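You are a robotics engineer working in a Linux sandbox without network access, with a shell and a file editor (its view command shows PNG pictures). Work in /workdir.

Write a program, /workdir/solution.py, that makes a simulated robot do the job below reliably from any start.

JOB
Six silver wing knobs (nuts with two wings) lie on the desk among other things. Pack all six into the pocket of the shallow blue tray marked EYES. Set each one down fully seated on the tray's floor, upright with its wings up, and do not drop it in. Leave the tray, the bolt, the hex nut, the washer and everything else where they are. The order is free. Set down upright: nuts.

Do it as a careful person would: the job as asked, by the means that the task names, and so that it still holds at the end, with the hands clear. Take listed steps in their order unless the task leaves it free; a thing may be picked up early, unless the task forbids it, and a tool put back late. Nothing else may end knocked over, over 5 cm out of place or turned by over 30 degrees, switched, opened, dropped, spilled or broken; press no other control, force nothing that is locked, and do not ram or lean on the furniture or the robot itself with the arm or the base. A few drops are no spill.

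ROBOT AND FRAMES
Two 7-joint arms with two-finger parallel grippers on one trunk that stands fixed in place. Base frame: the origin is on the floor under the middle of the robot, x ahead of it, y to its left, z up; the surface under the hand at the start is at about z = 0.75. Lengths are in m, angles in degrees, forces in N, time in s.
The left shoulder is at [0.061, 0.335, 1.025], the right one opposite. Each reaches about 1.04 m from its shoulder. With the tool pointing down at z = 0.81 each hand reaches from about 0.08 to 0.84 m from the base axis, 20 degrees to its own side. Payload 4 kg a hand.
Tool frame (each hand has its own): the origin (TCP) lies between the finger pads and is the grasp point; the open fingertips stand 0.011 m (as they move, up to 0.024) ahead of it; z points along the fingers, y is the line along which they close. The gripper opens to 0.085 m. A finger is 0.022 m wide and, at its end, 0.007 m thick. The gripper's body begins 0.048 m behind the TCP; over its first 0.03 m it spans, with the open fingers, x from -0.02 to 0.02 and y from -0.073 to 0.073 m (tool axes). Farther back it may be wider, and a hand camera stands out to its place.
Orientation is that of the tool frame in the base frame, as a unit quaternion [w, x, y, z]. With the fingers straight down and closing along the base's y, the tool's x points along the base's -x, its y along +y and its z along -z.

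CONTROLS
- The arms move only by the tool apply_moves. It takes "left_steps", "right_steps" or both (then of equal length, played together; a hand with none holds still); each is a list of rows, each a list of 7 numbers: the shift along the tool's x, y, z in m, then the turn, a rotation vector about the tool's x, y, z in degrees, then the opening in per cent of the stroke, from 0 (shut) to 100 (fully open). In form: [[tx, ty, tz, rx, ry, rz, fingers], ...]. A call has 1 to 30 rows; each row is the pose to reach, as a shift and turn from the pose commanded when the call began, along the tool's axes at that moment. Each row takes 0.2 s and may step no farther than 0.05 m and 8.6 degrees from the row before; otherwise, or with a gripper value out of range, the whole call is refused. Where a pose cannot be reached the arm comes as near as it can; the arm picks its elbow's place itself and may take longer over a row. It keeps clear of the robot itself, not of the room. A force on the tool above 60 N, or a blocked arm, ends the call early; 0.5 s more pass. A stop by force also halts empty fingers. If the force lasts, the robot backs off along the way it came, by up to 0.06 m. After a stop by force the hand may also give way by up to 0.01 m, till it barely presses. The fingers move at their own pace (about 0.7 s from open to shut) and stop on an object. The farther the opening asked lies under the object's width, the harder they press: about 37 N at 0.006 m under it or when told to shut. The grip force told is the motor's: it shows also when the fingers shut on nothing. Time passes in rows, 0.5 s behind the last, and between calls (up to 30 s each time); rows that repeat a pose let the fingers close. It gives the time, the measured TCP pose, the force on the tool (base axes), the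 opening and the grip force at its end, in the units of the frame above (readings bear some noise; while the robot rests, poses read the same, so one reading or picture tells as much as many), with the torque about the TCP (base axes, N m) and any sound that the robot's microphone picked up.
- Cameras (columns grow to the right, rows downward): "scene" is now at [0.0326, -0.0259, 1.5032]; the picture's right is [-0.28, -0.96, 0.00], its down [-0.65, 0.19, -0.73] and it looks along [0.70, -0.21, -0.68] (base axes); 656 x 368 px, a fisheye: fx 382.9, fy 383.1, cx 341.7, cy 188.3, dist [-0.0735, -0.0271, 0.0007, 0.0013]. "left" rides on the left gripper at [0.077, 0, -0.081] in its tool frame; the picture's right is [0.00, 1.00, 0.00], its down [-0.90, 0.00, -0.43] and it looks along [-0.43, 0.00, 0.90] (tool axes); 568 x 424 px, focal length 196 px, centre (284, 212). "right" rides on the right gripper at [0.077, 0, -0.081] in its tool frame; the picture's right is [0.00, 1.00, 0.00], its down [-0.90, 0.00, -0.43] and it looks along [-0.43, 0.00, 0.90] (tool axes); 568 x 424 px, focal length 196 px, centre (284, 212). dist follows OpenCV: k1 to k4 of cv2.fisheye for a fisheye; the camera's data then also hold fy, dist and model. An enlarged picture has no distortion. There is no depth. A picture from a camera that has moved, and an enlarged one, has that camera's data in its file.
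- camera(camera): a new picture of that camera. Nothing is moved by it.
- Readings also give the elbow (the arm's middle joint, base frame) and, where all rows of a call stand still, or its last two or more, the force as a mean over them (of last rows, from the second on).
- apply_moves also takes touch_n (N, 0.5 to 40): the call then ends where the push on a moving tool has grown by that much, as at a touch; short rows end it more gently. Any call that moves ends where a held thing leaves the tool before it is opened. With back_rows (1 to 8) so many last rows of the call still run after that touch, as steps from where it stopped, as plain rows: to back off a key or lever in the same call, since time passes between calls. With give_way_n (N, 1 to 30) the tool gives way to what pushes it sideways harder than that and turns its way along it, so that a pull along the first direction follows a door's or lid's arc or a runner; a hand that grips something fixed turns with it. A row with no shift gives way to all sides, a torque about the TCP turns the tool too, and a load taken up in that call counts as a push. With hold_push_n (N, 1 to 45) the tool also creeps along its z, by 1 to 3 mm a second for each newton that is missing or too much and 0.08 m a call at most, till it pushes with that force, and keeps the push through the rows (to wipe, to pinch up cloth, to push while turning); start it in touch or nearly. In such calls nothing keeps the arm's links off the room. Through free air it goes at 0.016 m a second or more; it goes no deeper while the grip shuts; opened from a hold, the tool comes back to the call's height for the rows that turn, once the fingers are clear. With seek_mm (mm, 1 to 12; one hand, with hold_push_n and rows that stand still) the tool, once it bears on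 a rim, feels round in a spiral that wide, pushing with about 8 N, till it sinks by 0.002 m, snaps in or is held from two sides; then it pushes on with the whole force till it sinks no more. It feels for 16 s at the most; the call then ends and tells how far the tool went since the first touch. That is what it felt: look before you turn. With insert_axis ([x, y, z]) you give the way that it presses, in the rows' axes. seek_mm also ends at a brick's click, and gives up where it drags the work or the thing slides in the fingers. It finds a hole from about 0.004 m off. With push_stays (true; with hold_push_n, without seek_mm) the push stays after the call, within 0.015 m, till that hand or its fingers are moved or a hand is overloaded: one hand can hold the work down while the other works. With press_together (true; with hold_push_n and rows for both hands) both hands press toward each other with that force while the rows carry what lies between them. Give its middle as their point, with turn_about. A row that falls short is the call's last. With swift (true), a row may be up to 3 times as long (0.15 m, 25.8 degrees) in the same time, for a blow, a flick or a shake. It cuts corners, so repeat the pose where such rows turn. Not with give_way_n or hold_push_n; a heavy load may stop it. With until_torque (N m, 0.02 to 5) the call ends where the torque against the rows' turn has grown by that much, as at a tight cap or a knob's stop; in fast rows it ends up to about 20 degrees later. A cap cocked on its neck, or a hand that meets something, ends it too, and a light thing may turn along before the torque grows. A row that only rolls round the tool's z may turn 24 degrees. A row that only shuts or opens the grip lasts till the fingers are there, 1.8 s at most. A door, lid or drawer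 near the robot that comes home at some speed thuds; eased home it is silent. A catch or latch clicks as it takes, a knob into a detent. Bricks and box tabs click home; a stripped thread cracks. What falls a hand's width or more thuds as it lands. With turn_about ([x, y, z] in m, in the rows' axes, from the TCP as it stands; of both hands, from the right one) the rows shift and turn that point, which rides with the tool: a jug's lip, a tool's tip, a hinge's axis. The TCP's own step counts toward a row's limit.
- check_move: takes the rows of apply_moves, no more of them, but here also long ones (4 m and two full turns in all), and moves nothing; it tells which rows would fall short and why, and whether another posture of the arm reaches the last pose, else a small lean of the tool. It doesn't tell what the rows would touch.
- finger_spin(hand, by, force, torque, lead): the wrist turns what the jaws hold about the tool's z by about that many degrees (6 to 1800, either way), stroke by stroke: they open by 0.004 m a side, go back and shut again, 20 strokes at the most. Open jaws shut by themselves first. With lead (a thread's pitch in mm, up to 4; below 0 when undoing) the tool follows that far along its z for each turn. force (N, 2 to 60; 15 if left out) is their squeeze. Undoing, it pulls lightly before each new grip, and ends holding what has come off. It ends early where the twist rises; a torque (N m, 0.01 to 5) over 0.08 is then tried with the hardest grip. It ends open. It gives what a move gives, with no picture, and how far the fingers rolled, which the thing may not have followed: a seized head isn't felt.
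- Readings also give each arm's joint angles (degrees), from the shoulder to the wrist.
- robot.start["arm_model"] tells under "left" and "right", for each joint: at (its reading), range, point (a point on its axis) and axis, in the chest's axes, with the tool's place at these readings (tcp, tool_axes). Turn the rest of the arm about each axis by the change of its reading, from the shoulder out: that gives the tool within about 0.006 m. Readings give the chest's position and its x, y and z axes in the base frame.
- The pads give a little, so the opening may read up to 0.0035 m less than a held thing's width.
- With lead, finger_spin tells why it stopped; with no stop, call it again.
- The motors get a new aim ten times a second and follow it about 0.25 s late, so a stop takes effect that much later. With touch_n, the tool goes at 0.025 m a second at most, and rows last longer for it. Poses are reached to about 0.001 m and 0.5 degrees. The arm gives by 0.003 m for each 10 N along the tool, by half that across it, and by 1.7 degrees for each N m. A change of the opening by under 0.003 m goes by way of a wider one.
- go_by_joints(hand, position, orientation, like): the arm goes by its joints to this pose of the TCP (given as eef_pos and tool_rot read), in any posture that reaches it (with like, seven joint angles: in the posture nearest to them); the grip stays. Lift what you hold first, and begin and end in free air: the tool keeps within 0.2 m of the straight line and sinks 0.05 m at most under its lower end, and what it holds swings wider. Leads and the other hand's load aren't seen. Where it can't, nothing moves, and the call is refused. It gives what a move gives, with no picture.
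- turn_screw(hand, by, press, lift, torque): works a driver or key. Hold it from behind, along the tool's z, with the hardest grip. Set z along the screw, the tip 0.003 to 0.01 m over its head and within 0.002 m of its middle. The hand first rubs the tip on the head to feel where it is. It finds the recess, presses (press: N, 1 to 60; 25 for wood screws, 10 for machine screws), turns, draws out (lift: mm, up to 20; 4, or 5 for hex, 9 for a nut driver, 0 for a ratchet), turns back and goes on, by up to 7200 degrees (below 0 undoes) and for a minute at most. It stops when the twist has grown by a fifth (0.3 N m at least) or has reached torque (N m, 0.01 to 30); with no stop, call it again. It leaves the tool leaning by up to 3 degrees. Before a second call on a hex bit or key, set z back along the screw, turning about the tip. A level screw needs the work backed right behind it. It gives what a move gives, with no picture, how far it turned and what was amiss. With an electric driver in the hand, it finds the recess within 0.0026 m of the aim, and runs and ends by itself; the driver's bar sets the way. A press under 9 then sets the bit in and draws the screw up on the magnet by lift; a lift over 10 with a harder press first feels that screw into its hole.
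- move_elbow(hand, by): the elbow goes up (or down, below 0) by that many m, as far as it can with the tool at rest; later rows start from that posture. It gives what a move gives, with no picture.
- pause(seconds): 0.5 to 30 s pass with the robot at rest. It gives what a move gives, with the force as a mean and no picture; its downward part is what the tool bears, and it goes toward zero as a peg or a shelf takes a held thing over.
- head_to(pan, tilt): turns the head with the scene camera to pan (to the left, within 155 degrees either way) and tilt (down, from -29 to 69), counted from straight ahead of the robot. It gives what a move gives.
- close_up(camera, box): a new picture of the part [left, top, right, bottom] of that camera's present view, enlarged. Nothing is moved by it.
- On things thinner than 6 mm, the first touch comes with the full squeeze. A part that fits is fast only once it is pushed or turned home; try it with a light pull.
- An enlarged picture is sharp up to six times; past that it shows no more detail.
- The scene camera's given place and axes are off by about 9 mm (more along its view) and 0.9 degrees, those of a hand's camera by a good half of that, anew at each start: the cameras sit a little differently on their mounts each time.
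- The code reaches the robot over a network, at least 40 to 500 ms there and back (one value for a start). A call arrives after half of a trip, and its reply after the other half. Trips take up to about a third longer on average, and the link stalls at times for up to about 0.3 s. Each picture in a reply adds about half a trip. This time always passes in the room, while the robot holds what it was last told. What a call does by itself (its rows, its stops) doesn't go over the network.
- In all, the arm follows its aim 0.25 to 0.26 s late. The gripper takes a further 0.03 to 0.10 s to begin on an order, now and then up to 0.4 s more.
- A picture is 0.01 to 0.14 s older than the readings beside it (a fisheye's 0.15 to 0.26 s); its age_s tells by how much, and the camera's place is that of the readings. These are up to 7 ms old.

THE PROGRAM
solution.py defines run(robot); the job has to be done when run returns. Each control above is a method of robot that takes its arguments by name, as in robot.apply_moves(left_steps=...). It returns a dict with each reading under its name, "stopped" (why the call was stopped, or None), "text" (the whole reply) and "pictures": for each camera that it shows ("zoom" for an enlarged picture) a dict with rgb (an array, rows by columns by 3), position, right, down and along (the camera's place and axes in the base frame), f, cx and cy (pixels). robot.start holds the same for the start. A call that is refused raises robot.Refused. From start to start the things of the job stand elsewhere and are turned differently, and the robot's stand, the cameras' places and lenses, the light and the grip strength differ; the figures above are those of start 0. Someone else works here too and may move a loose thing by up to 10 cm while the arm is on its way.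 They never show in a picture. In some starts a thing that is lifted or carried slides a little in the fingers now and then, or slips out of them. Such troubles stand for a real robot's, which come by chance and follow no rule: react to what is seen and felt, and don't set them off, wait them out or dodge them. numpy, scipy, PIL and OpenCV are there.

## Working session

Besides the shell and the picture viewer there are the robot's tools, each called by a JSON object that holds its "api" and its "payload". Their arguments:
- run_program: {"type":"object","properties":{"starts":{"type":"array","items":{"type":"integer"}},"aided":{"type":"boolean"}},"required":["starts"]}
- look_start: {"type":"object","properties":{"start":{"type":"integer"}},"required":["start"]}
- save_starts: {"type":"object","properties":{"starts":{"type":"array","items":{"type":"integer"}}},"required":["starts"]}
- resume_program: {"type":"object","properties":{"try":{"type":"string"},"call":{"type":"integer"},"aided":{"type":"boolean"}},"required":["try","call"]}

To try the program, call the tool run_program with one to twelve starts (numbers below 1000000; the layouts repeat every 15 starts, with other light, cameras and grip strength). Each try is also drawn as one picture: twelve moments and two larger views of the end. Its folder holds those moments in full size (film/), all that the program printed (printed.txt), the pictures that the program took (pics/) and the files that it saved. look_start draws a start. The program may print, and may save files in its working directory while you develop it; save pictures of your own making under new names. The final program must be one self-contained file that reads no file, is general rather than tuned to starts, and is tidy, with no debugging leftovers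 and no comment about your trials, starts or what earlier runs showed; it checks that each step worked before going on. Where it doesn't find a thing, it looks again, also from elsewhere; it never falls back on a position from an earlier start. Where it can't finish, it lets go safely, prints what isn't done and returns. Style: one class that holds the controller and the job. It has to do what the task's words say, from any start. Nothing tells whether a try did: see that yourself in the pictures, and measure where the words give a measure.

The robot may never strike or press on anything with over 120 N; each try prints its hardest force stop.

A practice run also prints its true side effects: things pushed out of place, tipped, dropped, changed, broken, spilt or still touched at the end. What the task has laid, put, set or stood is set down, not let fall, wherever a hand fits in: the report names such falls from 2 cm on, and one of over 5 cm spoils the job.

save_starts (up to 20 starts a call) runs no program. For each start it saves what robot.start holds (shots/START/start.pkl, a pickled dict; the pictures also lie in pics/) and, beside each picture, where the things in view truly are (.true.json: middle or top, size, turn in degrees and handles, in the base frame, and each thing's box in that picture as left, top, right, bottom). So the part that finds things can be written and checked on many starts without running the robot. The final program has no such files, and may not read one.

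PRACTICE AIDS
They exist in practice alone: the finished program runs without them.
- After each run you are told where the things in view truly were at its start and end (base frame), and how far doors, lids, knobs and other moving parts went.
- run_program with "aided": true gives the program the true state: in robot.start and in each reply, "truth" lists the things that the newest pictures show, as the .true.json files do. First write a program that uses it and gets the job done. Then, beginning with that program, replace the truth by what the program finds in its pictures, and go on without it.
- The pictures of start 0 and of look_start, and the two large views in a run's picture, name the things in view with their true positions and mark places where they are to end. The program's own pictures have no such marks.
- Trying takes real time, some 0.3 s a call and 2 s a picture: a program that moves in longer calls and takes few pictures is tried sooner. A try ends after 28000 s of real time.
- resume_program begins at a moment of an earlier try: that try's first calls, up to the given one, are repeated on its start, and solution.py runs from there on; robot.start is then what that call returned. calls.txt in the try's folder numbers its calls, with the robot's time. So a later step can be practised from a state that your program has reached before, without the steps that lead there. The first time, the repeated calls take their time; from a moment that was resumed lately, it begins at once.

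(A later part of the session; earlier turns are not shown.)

```bash
cd /workdir/dev; ls; wc -l core.py; diff core_v3.py core.py; cat build.py
```

```text
F015.pkl
F_s8.pkl
base.py
build.py
cal_true.pkl
core.py
core_v1.py
core_v2.py
core_v3.py
drop.py
drop2.py
e20.py
e21.py
e22.py
e23.py
e24.py
ed.py
fall.py
final_v1.py
final_v2.py
fits.pkl
fits015.pkl
hard.pkl
hard2.pkl
j114.pkl
list.py
m.png
m2.png
m_a.png
m_b.png
maps.pkl
maps.py
maps_shadow.pkl
mc.py
meas.py
meas2.py
mont.py
off.py
perc.py
perc2.py
pics.py
poses.pkl
remap.py
spots_data.pkl
swap.py
t1.py
t10.py
t11.py
t12.py
t13.py
t14.py
t15.py
t16.py
t17.py
t18.py
t19.py
t2.py
t20.py
t21.pkl
t21.py
t22.py
t23.py
t24.py
t25.py
t26.py
t27.py
t3.py
t30.py
t31.py
t32.py
t33.py
t34.py
t35.py
t36.py
t37.py
t38.py
t39.py
t4.py
t40.py
t41.py
t42.py
t43.py
t44.py
t45.py
t46.py
t47.pkl
t47.py
t48.py
t49.py
t49b.py
t5.py
t50.py
t51.py
t52.py
t53.py
t6.py
t7.py
t8.py
t9.py
tail.py
top.py
1182 core.py
33c33
< POSTURE = [-15, 28, -45, 88, 20, 75, 145]
---
> POSTURE, POSTURE_YAW = [-15, 28, -45, 88, 20, 75, 145], {"left": 0, "right": 360}  # joint angles, and the hand's yaw
501a502
>         self.yaws = dict(POSTURE_YAW)  # as last commanded
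519,524c520,522
<         position, axes, side = np.array(self.readings[hand + "_eef_pos"]), self.axes(hand), SIDES[hand]
<         yaw = np.degrees(np.arctan2(-axes[0, 1], axes[1, 1]))
<         way = position - SHOULDER * (1, side, 1)
<         roughly = 180 - side * self.readings[hand + "_joint angles"][6] + np.degrees(np.arctan2(way[1], way[0]))
<         tilt = np.degrees(np.arctan2(axes[2, 0], -axes[2, 2]))
<         return np.array([*position, yaw + 360 * round((roughly - yaw) / 360), tilt])
---
>         axes = self.axes(hand)
>         yaw, tilt = np.degrees([np.arctan2(-axes[0, 1], axes[1, 1]), np.arctan2(axes[2, 0], -axes[2, 2])])
>         return np.array([*self.readings[hand + "_eef_pos"], yaw + 360 * round((self.yaws[hand] - yaw) / 360), tilt])
532a531
>         self.yaws[hand] = poses[-1, 3]
568a568,585
>     def twisted(self, hand):
>         """Whether an arm's wrist has flipped over, or its elbow has drifted far from where the plans take it to be."""
>         roll, pitch = self.readings[hand + "_joint angles"][4:6]
>         drift = arm_shape(SIDES[hand], self.pose(hand))[1] - self.readings[hand + "_elbow"]
>         return (pitch < 0 and abs(roll) > 90) or np.linalg.norm(drift) > 0.28
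> 
>     def untwist(self, hand):
>         """Brings an arm into its usual posture, by its joints and high over the desk."""
>         side, (x, y, _, yaw, tilt) = SIDES[hand], self.pose(hand)
>         self.play(hand, np.linspace(self.pose(hand), (min(x, 0.45), y, 1.19, yaw, tilt), 16))
>         DBG("UNTWIST", np.round(self.pose(hand), 3))
>         if self.pose(hand)[2] < 1.15:
>             raise RuntimeError(f"the {hand} hand does not rise")
>         self.readings = self.robot.go_by_joints(hand=hand, position=[0.45, side * 0.22, 1.19],
>                                                 orientation=[0, 0, 1, 0], like=POSTURE)
>         self.yaws[hand] = POSTURE_YAW[hand]
>         self.move(hand, np.array([0.4, side * 0.22, 0.96, self.yaws[hand] + side * 40, 0]))
> 
573,578c590,591
<                 x, y, _, yaw, tilt = self.pose(hand)
<                 self.play(hand, np.linspace(self.pose(hand), (min(x, 0.45), y, 1.19, yaw, tilt), 12))
<                 self.readings = self.robot.go_by_joints(hand=hand, position=[0.45, side * 0.22, 1.19],
<                                                         orientation=[0, 0, 1, 0], like=POSTURE)
<             _, y, _, yaw, _ = self.pose(hand)
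<             self.move(hand, np.array([0.4, y, 0.96, yaw + side * 40, 0]), PARKED[hand])
---
>                 self.untwist(hand)
>             self.move(hand, np.array([0.4, self.pose(hand)[1], 0.96, POSTURE_YAW[hand] + side * 40, 0]), PARKED[hand])
581a595,596
>         if self.working and self.twisted(self.working):
>             self.untwist(self.working)
1081,1084c1096,1101
<                 try:
<                     self.travel(hand, raised(self.grip["source"], CARRY_HEIGHT))
<                 except RuntimeError as trouble:
<                     print("Setting the nut down here, as", trouble)
---
>                 for _ in range(4):
>                     try:
>                         self.travel(hand, raised(self.grip["source"], CARRY_HEIGHT))
>                         break
>                     except RuntimeError as trouble:
>                         print("On the way back,", trouble)
import sys,re
src=open('/workdir/dev/core.py').read()
if len(sys.argv)>1 and sys.argv[1]=='final':
    out=''.join(l for l in src.splitlines(True) if not l.lstrip().startswith('DBG'))
else:
    out=src+open('/workdir/dev/tail.py').read()
    if len(sys.argv)>1: out+=open(sys.argv[1]).read()
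compile(out,'solution.py','exec')
open('/workdir/solution.py','w').write(out)
```

```bash
cd /workdir/dev; sed -n 1,330p core.py
```

```text
"""Packs the six wing nuts into the blue tray, each set down upright on its floor.

A hand's pose is (x, y, z, yaw, tilt): the fingers point down, lean by `tilt` about the line along which they
close, and are turned by `yaw` about the vertical. Yaw is not wrapped, as the wrist cannot turn round and round.
Things are found by fitting their edges to the hand cameras' pictures. Whatever is not seen to be bare desk is
an obstacle in a height map, against which all grips and routes are planned.
"""
import cv2
import numpy as np
from scipy import ndimage, optimize
from scipy.spatial.transform import Rotation

NUT_COUNT = 6
DESK_Z = 0.75

# The wing nut, with its wings along x and its origin half way up.
NUT_MIDDLE, HUB_HEIGHT, HUB_FOOT, HUB_TOP, BORE, WING_HALF = 0.0096, 0.0092, 0.008, 0.0063, 0.00365, 0.00135
WING_OUTLINE = 1e-3 * np.array([(7.6, 2.7), (15.7, 9.7), (18.0, 13.0), (19.1, 15.7), (18.5, 18.0), (16.2, 19.1),
                                (14.0, 18.6), (12.5, 17.0), (5.4, 9.0)])
WING_SPAN, WING_TIP = 0.0382, 0.0157  # across the wings' tips, and their height
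RESTS = {"upright": (0, NUT_MIDDLE), "on its hub": (90, 0.0062), "on its tips": (114, 0.0052)}  # roll, origin's height
LEAST_MATCH = {"upright": 0.44, "on its hub": 0.53, "on its tips": 0.53}  # of edges, for a thing to pass as a wing nut

# The tray, with its long side along x, and the six places in it, where the wings lie along y.
TRAY_HALF = np.array([0.0695, 0.0495])
TRAY_HEIGHT, TRAY_CORNER, TRAY_WALL, TRAY_FLOOR = 0.032, 0.007, 0.0035, 0.004
SLOTS = [(x, y) for x in (0.0, -0.037, 0.037) for y in (-0.022, 0.022)]

# The robot.
SIDES = {"left": 1, "right": -1}
SHOULDER = np.array([0.061, 0.335, 1.025])
UPPER_ARM, FOREARM, WRIST, SWIVEL, STROKE = 0.4208, 0.3143, 0.3096, np.radians(22), 0.085
POSTURE, POSTURE_YAW = [-15, 28, -45, 88, 20, 75, 145], {"left": 0, "right": 360}  # joint angles, and the hand's yaw
PARKED = {"left": np.array([0.38, 0.5, 0.96, 90, 0]), "right": np.array([0.38, -0.5, 0.96, 270, 0])}
EYE = np.array([0.0772, -0.0002, -0.0814])
EYE_AXES = np.array([[0, 1, 0], [-0.9026, 0, -0.4305], [-0.4305, 0, 0.9026]]).T
DESK_BOX, FINGER_BOX = [93, 0, 562, 368], [204, 215, 384, 349]  # parts of the head's and a hand's picture
PAD_EDGES = 1e-3 * np.array([[(-11.6, 0, -6.4), (-11.6, 0, -37.4)], [(10.4, 1.6, -5.4), (10.4, 1.6, -37.4)],
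                             [(10.4, 6.8, -5.4), (10.4, 6.8, -37.4)], [(9.2, 0.3, -2.3), (9.2, 6.5, -2.3)],
                             [(10.4, 2, -38.2), (10.4, 6.5, -38.2)]])

# The holds on a nut: the point between the pads, its width there, what the grip then reads, and a cost.
HOLDS = {"hub": ((0, 0, 0), 2 * HUB_FOOT, 0.013, 0.0),
         "tips": ((0, 0, WING_TIP - NUT_MIDDLE), WING_SPAN, 0.0372, 0.3),
         "fore wing": ((0.018, 0, WING_TIP - NUT_MIDDLE), 2 * WING_HALF, 0.0027, 0.6),
         "hind wing": ((-0.018, 0, WING_TIP - NUT_MIDDLE), 2 * WING_HALF, 0.0027, 0.6),
         "ends": ((0, 0, 0), 2 * NUT_MIDDLE, 0.014, 0.6)}
TILTS = (0, 10, -10, 17, -17, 24, -24, 31, -31, 38, -38, 45)
SKEWS = (0, 17, -17)
WIDE_GAP, NARROW_GAP = 0.012, 0.005  # how much wider than the nut the fingers open
CARRY_HEIGHT = 0.042  # of the nut's underside over the desk
CRAMPED, HOPELESS = 5.5, 9.0  # the costs from which a way to move a nut is a last resort, and is not tried
OVERSHOOT = 0.004  # how far below or above its expected height the floor may be felt

# The height map.
CELL, CORNER, GRID = 0.002, np.array([0.15, -0.7]), (480, 620)
LEVELS = 1e-3 * np.r_[0:60:4, 60:140:10, 140:451:50]


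def turn(axis, degrees):
    c, s = np.cos(np.radians(degrees)), np.sin(np.radians(degrees))
    i, j = {"x": (1, 2), "y": (2, 0), "z": (0, 1)}[axis]
    m = np.eye(3)
    m[i, i], m[i, j], m[j, i], m[j, j] = c, -s, s, c
    return m


def unit(v):
    return v / np.linalg.norm(v, axis=-1, keepdims=True)


def apart(a, b):
    """The level distance between points."""
    return np.linalg.norm(np.asarray(a)[..., :2] - np.asarray(b)[..., :2], axis=-1)


def ring(radius, z, n=24):
    a = np.linspace(0, 2 * np.pi, n, endpoint=False)
    return np.stack([radius * np.cos(a), radius * np.sin(a), np.full(n, z)], 1)


def climb(score, start, steps, fineness):
    """The best point of a score near a start."""
    start, steps = np.array(start, float), np.array(steps, float)
    options = dict(initial_simplex=np.vstack([np.zeros(len(start)), np.eye(len(start))]), xatol=fineness, fatol=1,
                   maxfev=50 * len(start))
    best = optimize.minimize(lambda v: -score(start + v * steps), 0 * start, method="Nelder-Mead", options=options)
    return start + best.x * steps


# ---------------------------------------------------------------------------------------------------- shapes

HUB = np.vstack([ring(HUB_FOOT, -NUT_MIDDLE), ring(HUB_TOP, HUB_HEIGHT - NUT_MIDDLE)])
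WINGS = [np.array([(side * u, t, z - NUT_MIDDLE) for u, z in WING_OUTLINE for t in (-WING_HALF, WING_HALF)])
         for side in (1, -1)]
FACES = {1: [ring(r, HUB_HEIGHT - NUT_MIDDLE) for r in (BORE, HUB_TOP)],
         -1: [ring(r, -NUT_MIDDLE) for r in (BORE, HUB_FOOT)]}
NUT_POINTS = np.vstack([HUB[::2], *WINGS])


def nut_axes(nut):
    return turn("z", nut["yaw"]) @ turn("x", RESTS[nut["rest"]][0])


def tray_rim(tray):
    """The outline of a tray that stands at (x, y, yaw)."""
    corners = (TRAY_HALF - TRAY_CORNER) * [(1, 1), (-1, 1), (-1, -1), (1, -1)]
    a = np.radians(90 * np.arange(4)[:, None] + np.linspace(0, 90, 4))
    points = corners[:, None] + TRAY_CORNER * np.stack([np.cos(a), np.sin(a)], -1)
    return points.reshape(-1, 2) @ turn("z", tray[2])[:2, :2].T + tray[:2]


def distance_to_nut(nut, points):
    x, y, z = ((points - nut["centre"]) @ nut_axes(nut)).T
    hub = np.hypot(np.maximum(np.hypot(x, y) - HUB_FOOT, 0), np.maximum(z + NUT_MIDDLE - HUB_HEIGHT, 0))
    wings = np.maximum(np.abs([x, y, z]) - [[WING_SPAN / 2], [WING_HALF], [NUT_MIDDLE]], 0)
    return np.minimum(hub, np.linalg.norm(wings, axis=0))


def distance_to_walls(tray, points):
    x, y = (np.abs((points[:, :2] - tray[:2]) @ turn("z", tray[2])[:2, :2]) - TRAY_HALF + TRAY_CORNER).T
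    outside = np.hypot(np.maximum(x, 0), np.maximum(y, 0)) + np.minimum(np.maximum(x, y), 0) - TRAY_CORNER
    level = np.maximum(np.abs(outside + TRAY_WALL / 2) - TRAY_WALL / 2, 0)
    return np.hypot(level, np.maximum(points[:, 2] - DESK_Z - TRAY_HEIGHT, 0))


def tool_axes(poses):
    yaw, tilt = np.radians(poses[..., 3]), np.radians(poses[..., 4])
    cy, sy, ct, st = np.cos(yaw), np.sin(yaw), np.cos(tilt), np.sin(tilt)
    rows = [(-cy * ct, -sy, -cy * st), (-sy * ct, cy, -sy * st), (st, 0 * st, -ct)]
    return np.stack([np.stack(row, -1) for row in rows], -2)


def raised(poses, by):
    return poses + np.array([0, 0, by, 0, 0])


def tip_reach(width):
    """How far the fingertips stand ahead of the TCP at an opening."""
    return np.sqrt(0.0575 ** 2 - (width / 2 - 0.0055) ** 2) - 0.033


def box_edges(low, high, step):
    ticks = [np.linspace(a, b, 1 + int(np.ceil((b - a) / step))) for a, b in zip(low, high)]
    points = np.stack(np.meshgrid(*ticks), -1).reshape(-1, 3)
    return points[(np.isclose(points, low) | np.isclose(points, high)).sum(1) >= 2]


def hand_shape(width, load=None, step=0.0035):
    """Balls (x, y, z, radius) in the tool frame that cover the hand, the gap between its fingertips, and its load."""
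    tip, half = tip_reach(width), width / 2
    finger = [((-0.011, 0, tip - 0.006), (0.011, half, tip), step, 0.0),
              ((-0.011, half, tip - 0.006), (0.011, half + 0.007, tip), step, 0.0),
              ((-0.011, half, tip - 0.038), (0.011, half + 0.013, tip - 0.006), step, 0.0),
              ((-0.02, 0, tip - 0.046), (0.02, half + 0.024, tip - 0.04), 2 * step, 0.0),
              ((-0.02, 0, tip - 0.065), (0.02, half + 0.033, tip - 0.05), 3 * step, 0.002),
              ((-0.02, 0, -0.08), (0.02, max(0.066, half + 0.033), -0.052), 4 * step, 0.003)]
    body = [((-0.057, -0.019, -0.12), (0, 0.019, -0.08), 4 * step, 0.004),
            ((0.04, -0.022, -0.116), (0.096, 0.022, -0.082), 4 * step, 0.004),
            ((0, -0.045, -0.16), (0.074, 0.045, -0.128), 6 * step, 0.004)]
    fingers, bodies = ([np.insert(box_edges(*box), 3, radius, 1) for *box, radius in part] for part in (finger, body))
    column = [(0, 0, z, 0.05 if z > -0.25 else 0.07) for z in np.arange(-0.085, -0.34, -0.02)]
    carried = [] if load is None else [np.insert(load, 3, 0.0, 1)]
    return np.vstack(fingers + [f * (1, -1, 1, 1) for f in fingers] + bodies + [column] + carried)


def grips(nut):
    """The ways to hold a nut. `skew` is the hand's yaw less the nut's, `swing` a change of tilt that stands it up."""
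    upright = nut["rest"] == "upright"
    if upright:
        skews = {"hub": SKEWS, "tips": np.add(SKEWS, 90), "fore wing": (0,), "hind wing": (0,)}
        ways = [(hold, skew, tilt, 0) for hold in skews for skew in skews[hold] for tilt in TILTS]
    else:
        skews = {"tips": (90, -90), "ends": (0, 180)}
        ways = [(hold, skew, tilt, 0) for hold in skews for skew in skews[hold] for tilt in TILTS[:7]]
        ways += [("tips", -90, 52, -90), ("tips", 90, -40, 90)]
    for hold, skew, tilt, swing in ways:
        point, width, reading, cost = HOLDS[hold]
        cost += 0.3 * (tilt / 30) ** 2 + 0.15 * (skew % 90 != 0) + 0.05 * (tilt < 0) + 2 * (not upright and not swing)
        poses = np.array([(0, 0, 0, nut["yaw"] + skew + k, tilt) for k in range(-720, 721, 180 if upright else 360)])
        axes = tool_axes(poses)
        held = axes[0].T @ nut_axes(nut)
        if upright and hold != "hub":
            centre = (0, 0, tip_reach(width) - 0.008) - held @ point
        else:
            low_corner = np.array([-0.011 * np.sign(tilt), 0, tip_reach(width)])
            centre = low_corner * (min(abs(tilt) / 44, 1), 1, 1) - held @ point
            height = nut["centre"][2] - nut["floor"] - 0.001 * upright
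            centre += axes[0, 2] * (height - (centre - low_corner) @ axes[0, 2])
        poses[:, :3] = nut["centre"] - axes @ centre
        for gap, more in ((WIDE_GAP, 0.0), (NARROW_GAP, 0.4)):
            yield dict(poses=poses, skew=skew, tilt=tilt, swing=swing, width=width, opening=width + gap, hold=hold,
                       reading=reading, cost=cost + more, centre=centre, load=NUT_POINTS @ held.T + centre)


def arm_shape(side, poses):
    """Wrist and elbow at these poses, and how far, in degrees or mm, the arm is beyond what it does with ease."""
    axes = tool_axes(poses)
    wrist = poses[..., :3] - WRIST * axes[..., 2]
    shoulder = SHOULDER * (1, side, 1)
    span = np.linalg.norm(wrist - shoulder, axis=-1, keepdims=True)
    way = (wrist - shoulder) / span
    out = unit(np.cross((0, 0, 1), way))
    along = (UPPER_ARM ** 2 - FOREARM ** 2 + span ** 2) / (2 * span)
    across = np.sqrt(np.maximum(UPPER_ARM ** 2 - along ** 2, 0))
    elbow = shoulder + along * way + across * (np.cos(SWIVEL) * np.cross(way, out) + side * np.sin(SWIVEL) * out)
    forearm = np.einsum("...i,...ij->...j", unit(wrist - elbow), axes)
    bend = np.degrees(np.arccos(forearm[..., 2]))
    roughly = poses[..., 3] - np.degrees(np.arctan2(way[..., 1], way[..., 0]))
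    roll = roughly + (np.degrees(np.arctan2(-forearm[..., 1], -forearm[..., 0])) - roughly + 180) % 360 - 180
    steep = np.degrees(np.arcsin(way[..., 2]) + np.arctan2(across, along)[..., 0])
    beyond = [1000 * (span[..., 0] - 0.721), 1000 * (0.27 - span[..., 0]), 3 * (steep - 79), bend - 108, 22 - bend,
              np.abs(roll - 180) - 150, 1000 * (0.3 - poses[..., 0]), 1000 * (-0.25 - side * poses[..., 1])]
    return wrist, elbow, np.max(beyond, 0)


# -------------------------------------------------------------------------------------------------- pictures

def project(pic, points):
    """Array indices (column, row) of points in a picture."""
    d = np.asarray(points) - pic["position"]
    depth = np.maximum(d @ pic["along"], 1e-3)
    return np.stack([pic["cx"] + pic["f"] * (d @ pic["right"]) / depth,
                     pic["cy"] + pic["f"] * (d @ pic["down"]) / depth], -1) - 0.5


def on_plane(pic, uv, z):
    """The point at height z that a picture shows at (column, row)."""
    ray = pic["f"] * pic["along"] + (uv[0] + 0.5 - pic["cx"]) * pic["right"] + (uv[1] + 0.5 - pic["cy"]) * pic["down"]
    return pic["position"] + ray * (z - pic["position"][2]) / ray[2]


def shifted(pic, offset):
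    """A picture with its camera moved by (right, down, along) and rolled about its view."""
    axes = np.column_stack([pic["right"], pic["down"], pic["along"]])
    right, down, along = (axes @ turn("z", offset[3])).T
    return dict(pic, position=pic["position"] + axes @ offset[:3], right=right, down=down, along=along)


def sample(image, uv):
    uv = np.asarray(uv, np.float32)
    return cv2.remap(image, uv[..., 0], uv[..., 1], cv2.INTER_LINEAR)


def patch(pic, point, half, pixel):
    """The picture as its camera would take it when aimed at the point, at a set scale."""
    along = unit(point - pic["position"])
    right = unit(pic["right"] - along * (along @ pic["right"]))
    down = np.cross(along, right)
    n = 2 * int(half / pixel)
    t = (np.arange(n) + 0.5 - n / 2) * pixel
    uv = project(pic, point + t[None, :, None] * right + t[:, None, None] * down).astype(np.float32)
    shrink = np.linalg.norm(uv[n // 2, n // 2] - uv[n // 2, n // 2 - 1])
    rgb = cv2.GaussianBlur(pic["rgb"], (0, 0), 0.45 * shrink) if 1.2 < shrink < 10 else pic["rgb"]
    rgb = cv2.remap(rgb, uv[..., 0], uv[..., 1], cv2.INTER_CUBIC, borderMode=cv2.BORDER_REPLICATE)
    return dict(rgb=rgb, position=pic["position"], right=right, down=down, along=along, cx=n / 2, cy=n / 2,
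                f=np.linalg.norm(point - pic["position"]) / pixel)


def gradients(rgb, blur):
    logs = np.log(cv2.GaussianBlur(rgb.astype(np.float32), (0, 0), blur) + 12)
    return logs, cv2.Sobel(logs, cv2.CV_32F, 1, 0, scale=1 / 8), cv2.Sobel(logs, cv2.CV_32F, 0, 1, scale=1 / 8)


def edge_field(rgb, blur, soft, crisp=0.0):
    """Edge strength, which saturates at a slope of `soft`, times (cos, sin) of twice the edge normal's angle.

    `crisp` is the share of broad slopes, such as those of shadows, that is taken off.
    """
    gx, gy = (slope - crisp * cv2.GaussianBlur(slope, (0, 0), 2 * blur) for slope in gradients(rgb, blur)[1:])
    power = (gx * gx + gy * gy).mean(2) + soft ** 2
    return np.dstack([(gx * gx - gy * gy).mean(2), (2 * gx * gy).mean(2)]) / power[..., None]


def doubled(normals):
    x, y = normals.T
    return np.stack([x * x - y * y, 2 * x * y], 1)


def blueness(rgb):
    c = cv2.GaussianBlur(rgb.astype(np.float32), (0, 0), 0.6)
    return (c[..., 2] - c[..., 0]) / (c[..., 2] + c[..., 0] + 30)


def bare_desk(pic):
    """The pixels that show the bare desk: the bright stretch without edges that covers most before the robot."""
    logs, gx, gy = gradients(pic["rgb"], 0.8)
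    light = logs.mean(2)
    smooth = (np.hypot(gx, gy).max(2) < 0.022) & (light > np.percentile(light, 90) - 0.95)
    smooth = cv2.erode((smooth & (blueness(pic["rgb"]) < 0.1)).astype(np.uint8), np.ones((3, 3), np.uint8))
    labels = cv2.connectedComponents(smooth, connectivity=4)[1]
    before = np.mgrid[0.3:0.9:0.01, -0.4:0.3:0.01, DESK_Z:DESK_Z + 0.5].reshape(3, -1).T
    uv = project(pic, before)
    uv = uv[np.all((uv >= 0) & (uv < labels.shape[::-1]), 1)].astype(int)
    largest = 1 + np.bincount(labels[uv[:, 1], uv[:, 0]], minlength=2)[1:].argmax()
    return cv2.dilate((labels == largest).astype(np.uint8), np.ones((5, 5), np.uint8))


def outline(uv, spacing):
    """Evenly spaced points round the convex hull of picture points, their outward normals, and the hull."""
    hull = cv2.convexHull(uv.astype(np.float32))[:, 0].astype(float)
    side = np.roll(hull, -1, 0) - hull
    length = np.hypot(*side.T) + 1e-9
    ends = np.cumsum(length)
    at = np.linspace(0, ends[-1], 1 + int(ends[-1] / spacing), endpoint=False)
    k = np.searchsorted(ends, at)
    way = side / length[:, None]
    normal = np.stack([way[:, 1], -way[:, 0]], 1)
    return hull[k] + way[k] * (at - ends[k] + length[k])[:, None], normal[k], (hull, normal)


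def depth_in(points, hull):
    """How far each point lies inside a hull from outline(); negative outside."""
    corner, normal = hull
    return ((corner * normal).sum(1) - points @ normal.T).min(1)


def nut_edges(pic, centre, axes):
    """The edges that a wing nut shows in a picture, as points and doubled normals."""
    shapes = [HUB, *WINGS, *FACES[1 if (pic["position"] - centre) @ axes[:, 2] > 0 else -1]]
    uv = np.split(project(pic, np.vstack(shapes) @ axes.T + centre), np.cumsum([len(s) for s in shapes])[:-1])
    hub, left, right, bore, face = (outline(u, 2.5) for u in uv)
    points, normals = [], []
    for line in (hub, left, right, bore, face):
        covers = [hub] if line is left or line is right else [left, right]
        seen = np.all([depth_in(line[0], cover[2]) < -1 for cover in covers], 0)
        if line is face:
            seen &= depth_in(line[0], hub[2]) > 2
        points.append(line[0][seen])
        normals.append(line[1][seen])
```

```bash
cd /workdir/dev; sed -n 330,720p core.py
```

```text
        normals.append(line[1][seen])
    return np.vstack(points), doubled(np.vstack(normals))


def fit_nut(pic, near, floor, reach):
    """The wing nut, upright or lying, that best explains the edges near a point; `lead` is above nought if it is one.

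    Edges must agree in all directions, as those of a straight rim or a bolt do not.
    """
    view = patch(pic, np.array([near[0], near[1], floor + 0.008]), 0.026 + reach, 0.0004)
    fine = edge_field(view["rgb"], 1.0, 0.006, 0.65)
    coarse = cv2.GaussianBlur(fine, (0, 0), 1.2)
    span = np.arange(-reach, reach + 1e-6, 0.0008) / 0.0004
    shifts = np.stack(np.meshgrid(span, span), -1).reshape(-1, 1, 2)
    best, nut = -np.inf, None
    for rest, (roll, height) in RESTS.items():
        start = np.array([near[0], near[1], floor + height])

        def agreement(v):
            points, angles = nut_edges(view, (v[0], v[1], start[2]), turn("z", v[2]) @ turn("x", roll))
            return (sample(fine, points[None])[0] * angles).sum(1), angles

        trials = []
        for yaw in range(0, 360 if roll else 180, 8 if roll else 6):
            points, angles = nut_edges(view, start, turn("z", yaw) @ turn("x", roll))
            scores = sample(coarse, points + shifts).reshape(len(shifts), -1) @ angles.ravel().astype(np.float32)
            centre = on_plane(view, project(view, start) + shifts[scores.argmax(), 0], start[2])
            trials.append((scores.max() / len(points), centre[0], centre[1], yaw))
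        for trial in sorted(trials)[-2:]:
            v = climb(lambda v: agreement(v)[0].mean(), trial[1:], (0.0006, 0.0006, 2.5), 0.1)
            edges, angles = agreement(v)
            directions = np.maximum(angles @ ring(1, 0, 12)[:, :2].T, 0)
            score = (edges.mean() + (edges @ directions / directions.sum(0)).min()) / 2
            DBG_all = locals().get("DBG_all", []) + [(rest, np.round(v[:2], 4).tolist(), round(v[2]), round(float(score), 2))]
            if score > best:
                best, nut = score, dict(centre=np.array([v[0], v[1], start[2]]), yaw=v[2], rest=rest, floor=floor)
        if best > 0.6 and not roll:
            break
    DBG("      fit", np.round(near[:2], 3), nut and nut["rest"], max(DBG_all[:2], key=lambda f: f[3]), max(DBG_all[2:], key=lambda f: f[3], default=None))
    return dict(nut, lead=best - LEAST_MATCH[nut["rest"]])


def fit_tray(pic, starts):
    """The tray's (x, y, yaw) whose outline best parts blue from desk, and the share of that outline which does."""
    blue = np.clip((blueness(pic["rgb"]) - 0.03) / 0.2, 0, 1)
    light = cv2.GaussianBlur(pic["rgb"].astype(np.float32).mean(2), (0, 0), 0.6)
    desk = ((1 - blue) * np.clip(5 * light / np.percentile(light, 90) - 1.25, 0, 1)).astype(np.float32)

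    def score(tray, offsets):
        corners = [np.insert(tray_rim(tray), 2, DESK_Z + z, 1) for z in (0, TRAY_HEIGHT)]
        points, normals, _ = outline(np.clip(project(pic, np.vstack(corners)), -2000, 2000), 4)
        steps = np.array(offsets)[:, None, None] * normals
        return (sample(blue, points - steps) * sample(desk, points + steps)).mean()

    def refined(tray, offsets, size):
        return climb(lambda v: score(v, offsets), tray, (size / 1000, size / 1000, size), 0.07)

    best = max((refined(start, (2, 5, 10, 20), 12) for start in starts), key=lambda v: score(v, (2, 5)))
    best = refined(refined(best, (1, 2, 4), 3), (0.7, 1.5), 1)
    return best, score(best, (2,))


def fit_mount(pic, width):
    """How far a hand camera sits off its given place, from the finger pads' edges in its picture; and a score."""
    ends = np.concatenate([(PAD_EDGES + (0, width / 2, tip_reach(width))) * (1, side, 1) for side in (1, -1)])
    given = dict(pic, position=EYE, right=EYE_AXES[:, 0], down=EYE_AXES[:, 1], along=EYE_AXES[:, 2])
    t = np.linspace(0, 1, 12)[:, None]
    fine = edge_field(pic["rgb"], 1.2, 0.03)
    coarse = cv2.GaussianBlur(fine, (0, 0), 3)

    def score(offset, field):
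        uv = project(shifted(given, offset), ends)
        angles = -doubled(unit(uv[:, 1] - uv[:, 0]))
        return (sample(field, uv[:, :1] * (1 - t) + uv[:, 1:] * t) * angles[:, None]).sum(2).mean()

    grid = 1e-3 * np.mgrid[-12:13, -12:13, -21:22:3, :1].reshape(4, -1).T
    trials = sorted(grid, key=lambda offset: score(offset, coarse))[-4:]
    for field in (coarse, fine):
        trials = [climb(lambda v: score(v, field), v, (0.0003, 0.0003, 0.001, 0.4), 0.05) for v in trials]
    best = max(trials, key=lambda offset: score(offset, fine))
    return best, score(best, fine)


# ------------------------------------------------------------------------------------------------ height map

def cells(points):
    """The map's (row, column) under points."""
    index = np.rint((np.asarray(points)[..., :2] - CORNER) / CELL).astype(int)
    return np.clip(index[..., 0], 0, GRID[0] - 1), np.clip(index[..., 1], 0, GRID[1] - 1)


def footprint(points, grown=0.0):
    """The cells within a distance of the convex hull of points."""
    mask = np.zeros(GRID, np.uint8)
    corners = np.rint(16 * (np.asarray(points)[:, 1::-1] - CORNER[::-1]) / CELL).astype(np.int32)
    cv2.fillConvexPoly(mask, cv2.convexHull(corners), 1, shift=4)
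    return room(mask == 0) <= grown if grown else mask > 0


def round_nut(nut):
    """The cells on which a nut and its shadow show in the height map."""
    return footprint(NUT_POINTS @ nut_axes(nut).T + nut["centre"], 0.016)


def hull_of(mask):
    """The cells within the convex hull of a mask's cells."""
    return footprint(CORNER + CELL * np.argwhere(mask)) if mask.any() else mask


def room(free):
    """For each cell, the distance to the nearest one that is not free."""
    return CELL * cv2.distanceTransform(free.astype(np.uint8), cv2.DIST_L2, 5)


def from_above(pic, image, height):
    """A picture's image (of floats) or mask as it falls on the map's cells at a height over the desk."""
    lens = np.array([[pic["f"], 0, pic["cx"] - 0.5], [0, pic["f"], pic["cy"] - 0.5], [0, 0, 1]])
    plane = np.column_stack([(0, CELL, 0), (CELL, 0, 0), (*CORNER, DESK_Z + height) - pic["position"]])
    warp = lens @ np.array([pic["right"], pic["down"], pic["along"]]) @ plane
    if image.dtype.kind == "f":
        return cv2.warpPerspective(image, warp, GRID[::-1], flags=cv2.INTER_LINEAR | cv2.WARP_INVERSE_MAP)
    ahead = warp[2, 0] * np.arange(GRID[1]) + warp[2, 1] * np.arange(GRID[0])[:, None] > -warp[2, 2]
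    mask = cv2.warpPerspective(image.astype(np.uint8), warp, GRID[::-1], flags=cv2.INTER_NEAREST | cv2.WARP_INVERSE_MAP)
    return (mask > 0) & ahead


def glints(pic):
    """The cells at which a picture has a peak of fine detail with edges in all directions, as on small metal parts."""
    def blurred(image):
        return cv2.GaussianBlur(image, (0, 0), 3.5)

    light = cv2.GaussianBlur(pic["rgb"].min(2).astype(np.float32), (0, 0), 0.6)
    light = from_above(pic, light / np.percentile(light, 90), 0.008)
    disc = cv2.getStructuringElement(cv2.MORPH_ELLIPSE, (5, 5))
    detail = blurred(cv2.morphologyEx(light, cv2.MORPH_CLOSE, disc) - cv2.morphologyEx(light, cv2.MORPH_OPEN, disc))
    edges = from_above(pic, edge_field(pic["rgb"], 0.7, 0.1), 0.008)
    crossing = blurred(np.linalg.norm(edges, axis=2)) - np.linalg.norm(blurred(edges), axis=2)
    return (detail == ndimage.maximum_filter(detail, 11)) & (detail > 0.055) & (crossing > 0.06)


def ceiling(pic, bare):
    """For each cell, the lowest level at which a ray passes over it to one of a picture's pixels of bare desk."""
    heights = np.full(GRID, LEVELS[-1], np.float32)
    for level in LEVELS[::-1]:
        heights[from_above(pic, bare, level)] = level
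    return heights


def distance_field(top):
    """The distance to the nearest obstacle of a height map, for each level and cell."""
    flat = [np.clip(room(top <= level + 1e-4) - CELL / 2, 0, 1) ** 2 for level in LEVELS]
    field = np.array(flat)
    for k in range(1, len(LEVELS)):
        for j in range(k):
            np.minimum(field[k], flat[j] + np.float32((LEVELS[k] - LEVELS[j + 1]) ** 2), out=field[k])
    return np.sqrt(field)


def risk(clearance, comfortable):
    """A cost that is nought from a comfortable clearance on and grows steeply toward none."""
    return np.maximum(1 - clearance / comfortable, 0) ** 2 + 4 * np.maximum(1 - clearance / 0.004, 0) ** 2


class NutPacker:
    """The controller and the job. A step that does not work raises RuntimeError; the job then looks again."""

    def __init__(self, robot):
        self.robot = robot
        self.readings = robot.start
        self.random = np.random.default_rng(0)
        self.mounts = {}  # each hand camera's offset from its given place
        self.openings = {hand: robot.start[hand + "_grip_width"] for hand in SIDES}
        self.yaws = dict(POSTURE_YAW)  # as last commanded
        self.working = None  # the hand that is over the desk; the other one is parked
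        self.grip = None  # how that hand holds a nut, if it does
        self.top = np.full(GRID, LEVELS[-1], np.float32)
        self.desk = np.zeros(GRID, bool)
        self.field = None
        self.views = []  # the last pictures' places and ceilings
        self.tray, self.tray_score = None, 0.0
        self.nuts = []
        self.target = None  # the nut in work
        self.troubles = []  # where nuts stood with which something went wrong

    # ------------------------------------------------------------------------------------------------ motion

    def axes(self, hand):
        return Rotation.from_quat(np.roll(self.readings[hand + "_tool_rot"], -1)).as_matrix()

    def pose(self, hand):
        axes = self.axes(hand)
        yaw, tilt = np.degrees([np.arctan2(-axes[0, 1], axes[1, 1]), np.arctan2(axes[2, 0], -axes[2, 2])])
        return np.array([*self.readings[hand + "_eef_pos"], yaw + 360 * round((self.yaws[hand] - yaw) / 360), tilt])

    def play(self, hand, poses, **options):
        """Sends poses as the rows of one call; returns why it was stopped, if it was."""
        position, axes = np.array(self.readings[hand + "_eef_pos"]), self.axes(hand)
        turns = Rotation.from_matrix(axes.T @ tool_axes(poses)).as_rotvec(degrees=True)
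        fingers = np.full(len(poses), min(100, 100 * self.openings[hand] / STROKE))
        rows = np.column_stack([(poses[:, :3] - position) @ axes, turns, fingers])
        self.readings = self.robot.apply_moves(**{hand + "_steps": rows.tolist()}, **options)
        self.yaws[hand] = poses[-1, 3]
        return self.readings["stopped"]

    def move(self, hand, *corners, step=0.03):
        """Goes in straight lines through poses, and checks that the hand got to the last one."""
        poses = [self.pose(hand)]
        for corner in corners:
            way = corner - poses[-1]
            rows = int(1 + max(np.linalg.norm(way[:3]) / step, np.linalg.norm(way[3:]) / 7.5))
            poses += list(np.linspace(poses[-1], corner, rows + 1)[1:])
        for part in np.array_split(np.array(poses[1:]), 1 + len(poses) // 22):
            stopped = self.play(hand, np.vstack([part, part[-1]]))
            miss = self.pose(hand) - part[-1]
            if stopped or np.linalg.norm(miss[:3]) > 0.008 or np.linalg.norm(miss[3:]) > 4:
                raise RuntimeError(f"the {hand} hand did not get where it was sent: {stopped or 'out of reach'}")
            if self.grip and not self.holding(hand):
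                raise RuntimeError("the nut left the fingers")

    def lower(self, hand, goal):
        """Goes down to a pose, in stages that each correct the one before, until it touches something.

        Returns how far above the pose it ended, and whether by a touch.
        """
        height = self.pose(hand)[2] - goal[2]
        for above, step in ((height - 0.012, 0.005), (0.01, 0.005), (0.0, 0.002)):
            start = self.pose(hand)
            rows = int(np.ceil((start[2] - goal[2] - above) / step))
            if rows > 0 and above >= 0:
                if self.play(hand, np.linspace(start, raised(goal, above), min(rows, 30) + 1)[1:], touch_n=3):
                    return self.pose(hand)[2] - goal[2], True
        return self.pose(hand)[2] - goal[2], False

    def set_fingers(self, hand, width):
        self.openings[hand] = width
        self.play(hand, np.array([self.pose(hand)] * 2))
        return self.readings[hand + "_grip_width"]

    def twisted(self, hand):
        """Whether an arm's wrist has flipped over, or its elbow has drifted far from where the plans take it to be."""
        roll, pitch = self.readings[hand + "_joint angles"][4:6]
        drift = arm_shape(SIDES[hand], self.pose(hand))[1] - self.readings[hand + "_elbow"]
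        return (pitch < 0 and abs(roll) > 90) or np.linalg.norm(drift) > 0.28

    def untwist(self, hand):
        """Brings an arm into its usual posture, by its joints and high over the desk."""
        side, (x, y, _, yaw, tilt) = SIDES[hand], self.pose(hand)
        self.play(hand, np.linspace(self.pose(hand), (min(x, 0.45), y, 1.19, yaw, tilt), 16))
        DBG("UNTWIST", np.round(self.pose(hand), 3))
        if self.pose(hand)[2] < 1.15:
            raise RuntimeError(f"the {hand} hand does not rise")
        self.readings = self.robot.go_by_joints(hand=hand, position=[0.45, side * 0.22, 1.19],
                                                orientation=[0, 0, 1, 0], like=POSTURE)
        self.yaws[hand] = POSTURE_YAW[hand]
        self.move(hand, np.array([0.4, side * 0.22, 0.96, self.yaws[hand] + side * 40, 0]))

    def clear_the_view(self):
        """Brings both arms into their usual posture and out of the head camera's view of the desk."""
        for hand, side in SIDES.items():
            if np.abs(np.subtract(self.readings[hand + "_joint angles"], POSTURE)).max() > 75:
                self.untwist(hand)
            self.move(hand, np.array([0.4, self.pose(hand)[1], 0.96, POSTURE_YAW[hand] + side * 40, 0]), PARKED[hand])

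    def take_turn(self, hand):
        """Makes a hand the working one, or neither of them, and parks the other."""
        if self.working and self.twisted(self.working):
            self.untwist(self.working)
        if self.working not in (None, hand):
            self.travel(self.working, PARKED[self.working])
        self.working = hand

    # ---------------------------------------------------------------------------------------------- planning

    def other_things(self):
        """The height map less the tray and the nuts, whose shapes are known. It ends a little off the desk."""
        top = self.top.copy()
        if self.tray is not None:
            top[footprint(tray_rim(self.tray), 0.02)] = 0
        for nut in self.nuts:
            top[round_nut(nut)] = 0
        gap, nearest = ndimage.distance_transform_edt(~self.desk, CELL, return_indices=True)
        return np.where(gap < 0.05, top[tuple(nearest)], 0)

    def distance(self, points):
        """How far points are from the height map, the tray's walls and the nuts other than the one in work."""
        if self.field is None:
            self.field = distance_field(self.other_things())
        level = np.clip(np.searchsorted(LEVELS, points[..., 2] - DESK_Z, "right") - 1, 0, None)
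        distance = self.field[(level, *cells(points))]
        low = points[..., 2] < DESK_Z + 0.07
        some, nearest = points[low], distance[low]
        if self.tray is not None:
            nearest = np.minimum(nearest, distance_to_walls(self.tray, some))
        for nut in self.nuts:
            if nut is not self.target:
                near = np.abs(some - nut["centre"]).max(1) < 0.06
                nearest[near] = np.minimum(nearest[near], distance_to_nut(nut, some[near]))
        distance[low] = nearest
        return distance

    def space_at(self, points, height=0.006):
        """How much free room there is round points (x, y) at a height over the desk."""
        return self.distance(np.insert(points[:, :2], 2, DESK_Z + height, 1))

    def judge(self, hand, poses, shape):
        """The clearance of hand and forearm at each pose, and how far the arm is beyond its ease there."""
        wrist, elbow, beyond = arm_shape(SIDES[hand], poses)
        points = poses[:, None, :3] + shape[:, :3] @ tool_axes(poses).transpose(0, 2, 1)
        forearm = wrist[:, None] + (elbow - wrist)[:, None] * np.linspace(0.1, 0.7, 7)[:, None]
        return np.minimum((self.distance(points) - shape[:, 3]).min(1), self.distance(forearm).min(1) - 0.06), beyond

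    def costs(self, hand, poses, shape, comfortable, lift=0.0):
        """The cost of being at each pose, and of rising from it; infinite where that cannot be done."""
        beyond = np.maximum(*(arm_shape(SIDES[hand], p)[2] for p in (poses, raised(poses, lift))))
        cost = np.full(len(poses), np.inf)
        for some in np.array_split(np.flatnonzero(beyond <= 0), 1 + len(poses) // 500):
            clearance = self.judge(hand, poses[some], shape)[0]
            cost[some] = np.where(clearance > 0.0012, risk(clearance, comfortable), np.inf)
        return cost + 0.2 * np.maximum(1 + beyond / 25, 0) ** 2

    def travel(self, hand, goal):
        """Goes to a pose by a short route that keeps clear of things, and a load low over the desk."""
        start = self.pose(hand)
        width = max(self.openings[hand], self.readings[hand + "_grip_width"])
        shape = hand_shape(width, self.grip["load"] if self.grip else None, 0.008)
        ends, beyond_ends = self.judge(hand, np.array([start, goal]), shape)
        lowest = min(start[2], goal[2])
        if ends[1] < -0.002:
            raise RuntimeError(f"there is no room for the {hand} hand where it is to go")

        def assess(vias, samples):
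            """For routes by way of two poses each: their cost, and how much clearance and reach they lack."""
            corners = np.concatenate([[[start]] * len(vias), vias, [[goal]] * len(vias)], 1)
            legs = np.diff(corners, axis=1)
            poses = corners[:, :-1, None] + legs[:, :, None] * np.linspace(0, 1, samples + 1)[1:, None]
            clearance, beyond = (v.reshape(poses.shape[:3]) for v in self.judge(hand, poses.reshape(-1, 5), shape))
            beyond = np.maximum(beyond - max(beyond_ends.max(), 0) - 5, 0)
            needed = [c - 0.0015 + 0.3 * np.maximum(apart(poses, end) - 0.03, 0) for c, end in zip(ends, (start, goal))]
            lack = np.maximum(np.minimum(np.minimum(*needed), 0.007) - clearance, 0) * 1000 + beyond
            toll = 1 + 3 * risk(clearance, 0.025) + 2 * lack
            if self.grip:
                toll += 60 * (poses[..., 2] - lowest) + 10 * ~self.desk[cells(poses)]
            lengths = np.linalg.norm(legs * (1, 1, 1, 0.001, 0.003), axis=2)
            return (lengths * toll.mean(2)).sum(1), clearance.min((1, 2)), lack.max((1, 2))

        straight = np.linspace(start, goal, 4)[1:3]
        for attempt in range(7):
            vias = straight
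            for spread in (1, 0.7, 0.5, 0.3, 0.2, 0.1) if attempt else ():
                trials = vias + spread * self.random.normal(size=(60, 2, 5)) * (0.08, 0.08, 0.02 * attempt, 40, 15)
                trials[..., 2] = np.maximum(trials[..., 2], lowest)
                trials[0] = vias
                vias = trials[assess(trials, 8 + 3 * attempt)[0].argmin()]
            _, clearance, lack = assess(vias[None], 60)
            DBG("      route", attempt, np.round(clearance, 4), np.round(lack, 2), np.round(vias, 3).tolist()) if lack and attempt else None
            if not lack and (attempt or clearance > min(0.025, ends.min() - 0.002)):
                DBG("   travel", hand, np.round(start, 3), np.round(goal, 3), "straight" if vias is straight else np.round(vias, 2).tolist(), "clear", np.round(clearance, 3), np.round(ends, 3), attempt)
                corners = [*vias, goal] if attempt else [goal]
                return self.move(hand, *corners, step=0.018 if self.grip or clearance < 0.015 else 0.035)
        raise RuntimeError(f"the {hand} hand finds no clear way")

    def go_to_see(self, target, distance, hands=SIDES, angles=(0, 12, 24), slant=0):
        """Brings a hand camera to where it sees a point, at one of some angles to the fingers; returns the hand.

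        A slanting view is taken from a side from which there was none lately.
        """
        yaw, tilt, angle = (v.ravel() for v in np.meshgrid(np.arange(-30, 400, 15), (-24, -12, 0, 12, 24), angles))
        poses = np.column_stack([np.zeros((len(yaw), 3)), yaw, tilt])
        axes = tool_axes(poses)
        sight = axes[..., 2] * np.cos(np.radians(angle))[:, None] - axes[..., 0] * np.sin(np.radians(angle))[:, None]
        eyes = (target[0], target[1], DESK_Z) - distance * sight
        poses[:, :3] = eyes - axes @ EYE
        stale = sum(0.015 * slant * np.exp(-apart(eyes, place) / 0.05) for place, _ in self.views)
        options = []
        for hand in hands:
            cost = self.costs(hand, poses, hand_shape(self.openings[hand], step=0.008), 0.04)
            cost += 0.01 * np.abs(np.abs(angle - tilt) - slant) + 0.003 * np.abs(tilt)
            cost += 0.001 * np.abs(yaw - self.pose(hand)[3]) + 0.4 * (hand != self.working)
            cost += np.where(poses[:, 2] < DESK_Z + 0.07, np.inf, 0) + stale
            options.append((cost.min(), hand, cost.argmin()))
        cost, hand, k = min(options)
        if not np.isfinite(cost):
            raise RuntimeError("no hand gets a view of that place")
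        self.take_turn(hand)
        self.travel(hand, poses[k])
        return hand

    def best_place(self, hand, grip, spots, floor):
        """The cost and the pose for setting a held nut down on the best of some spots (x, y, wings' yaw, cost)."""
        spots = np.vstack([spots - np.outer(spots[:, 2] // 180 - k, (0, 0, 180, 0)) for k in range(-1, 3)])
        poses = np.zeros((len(spots), 5))
```

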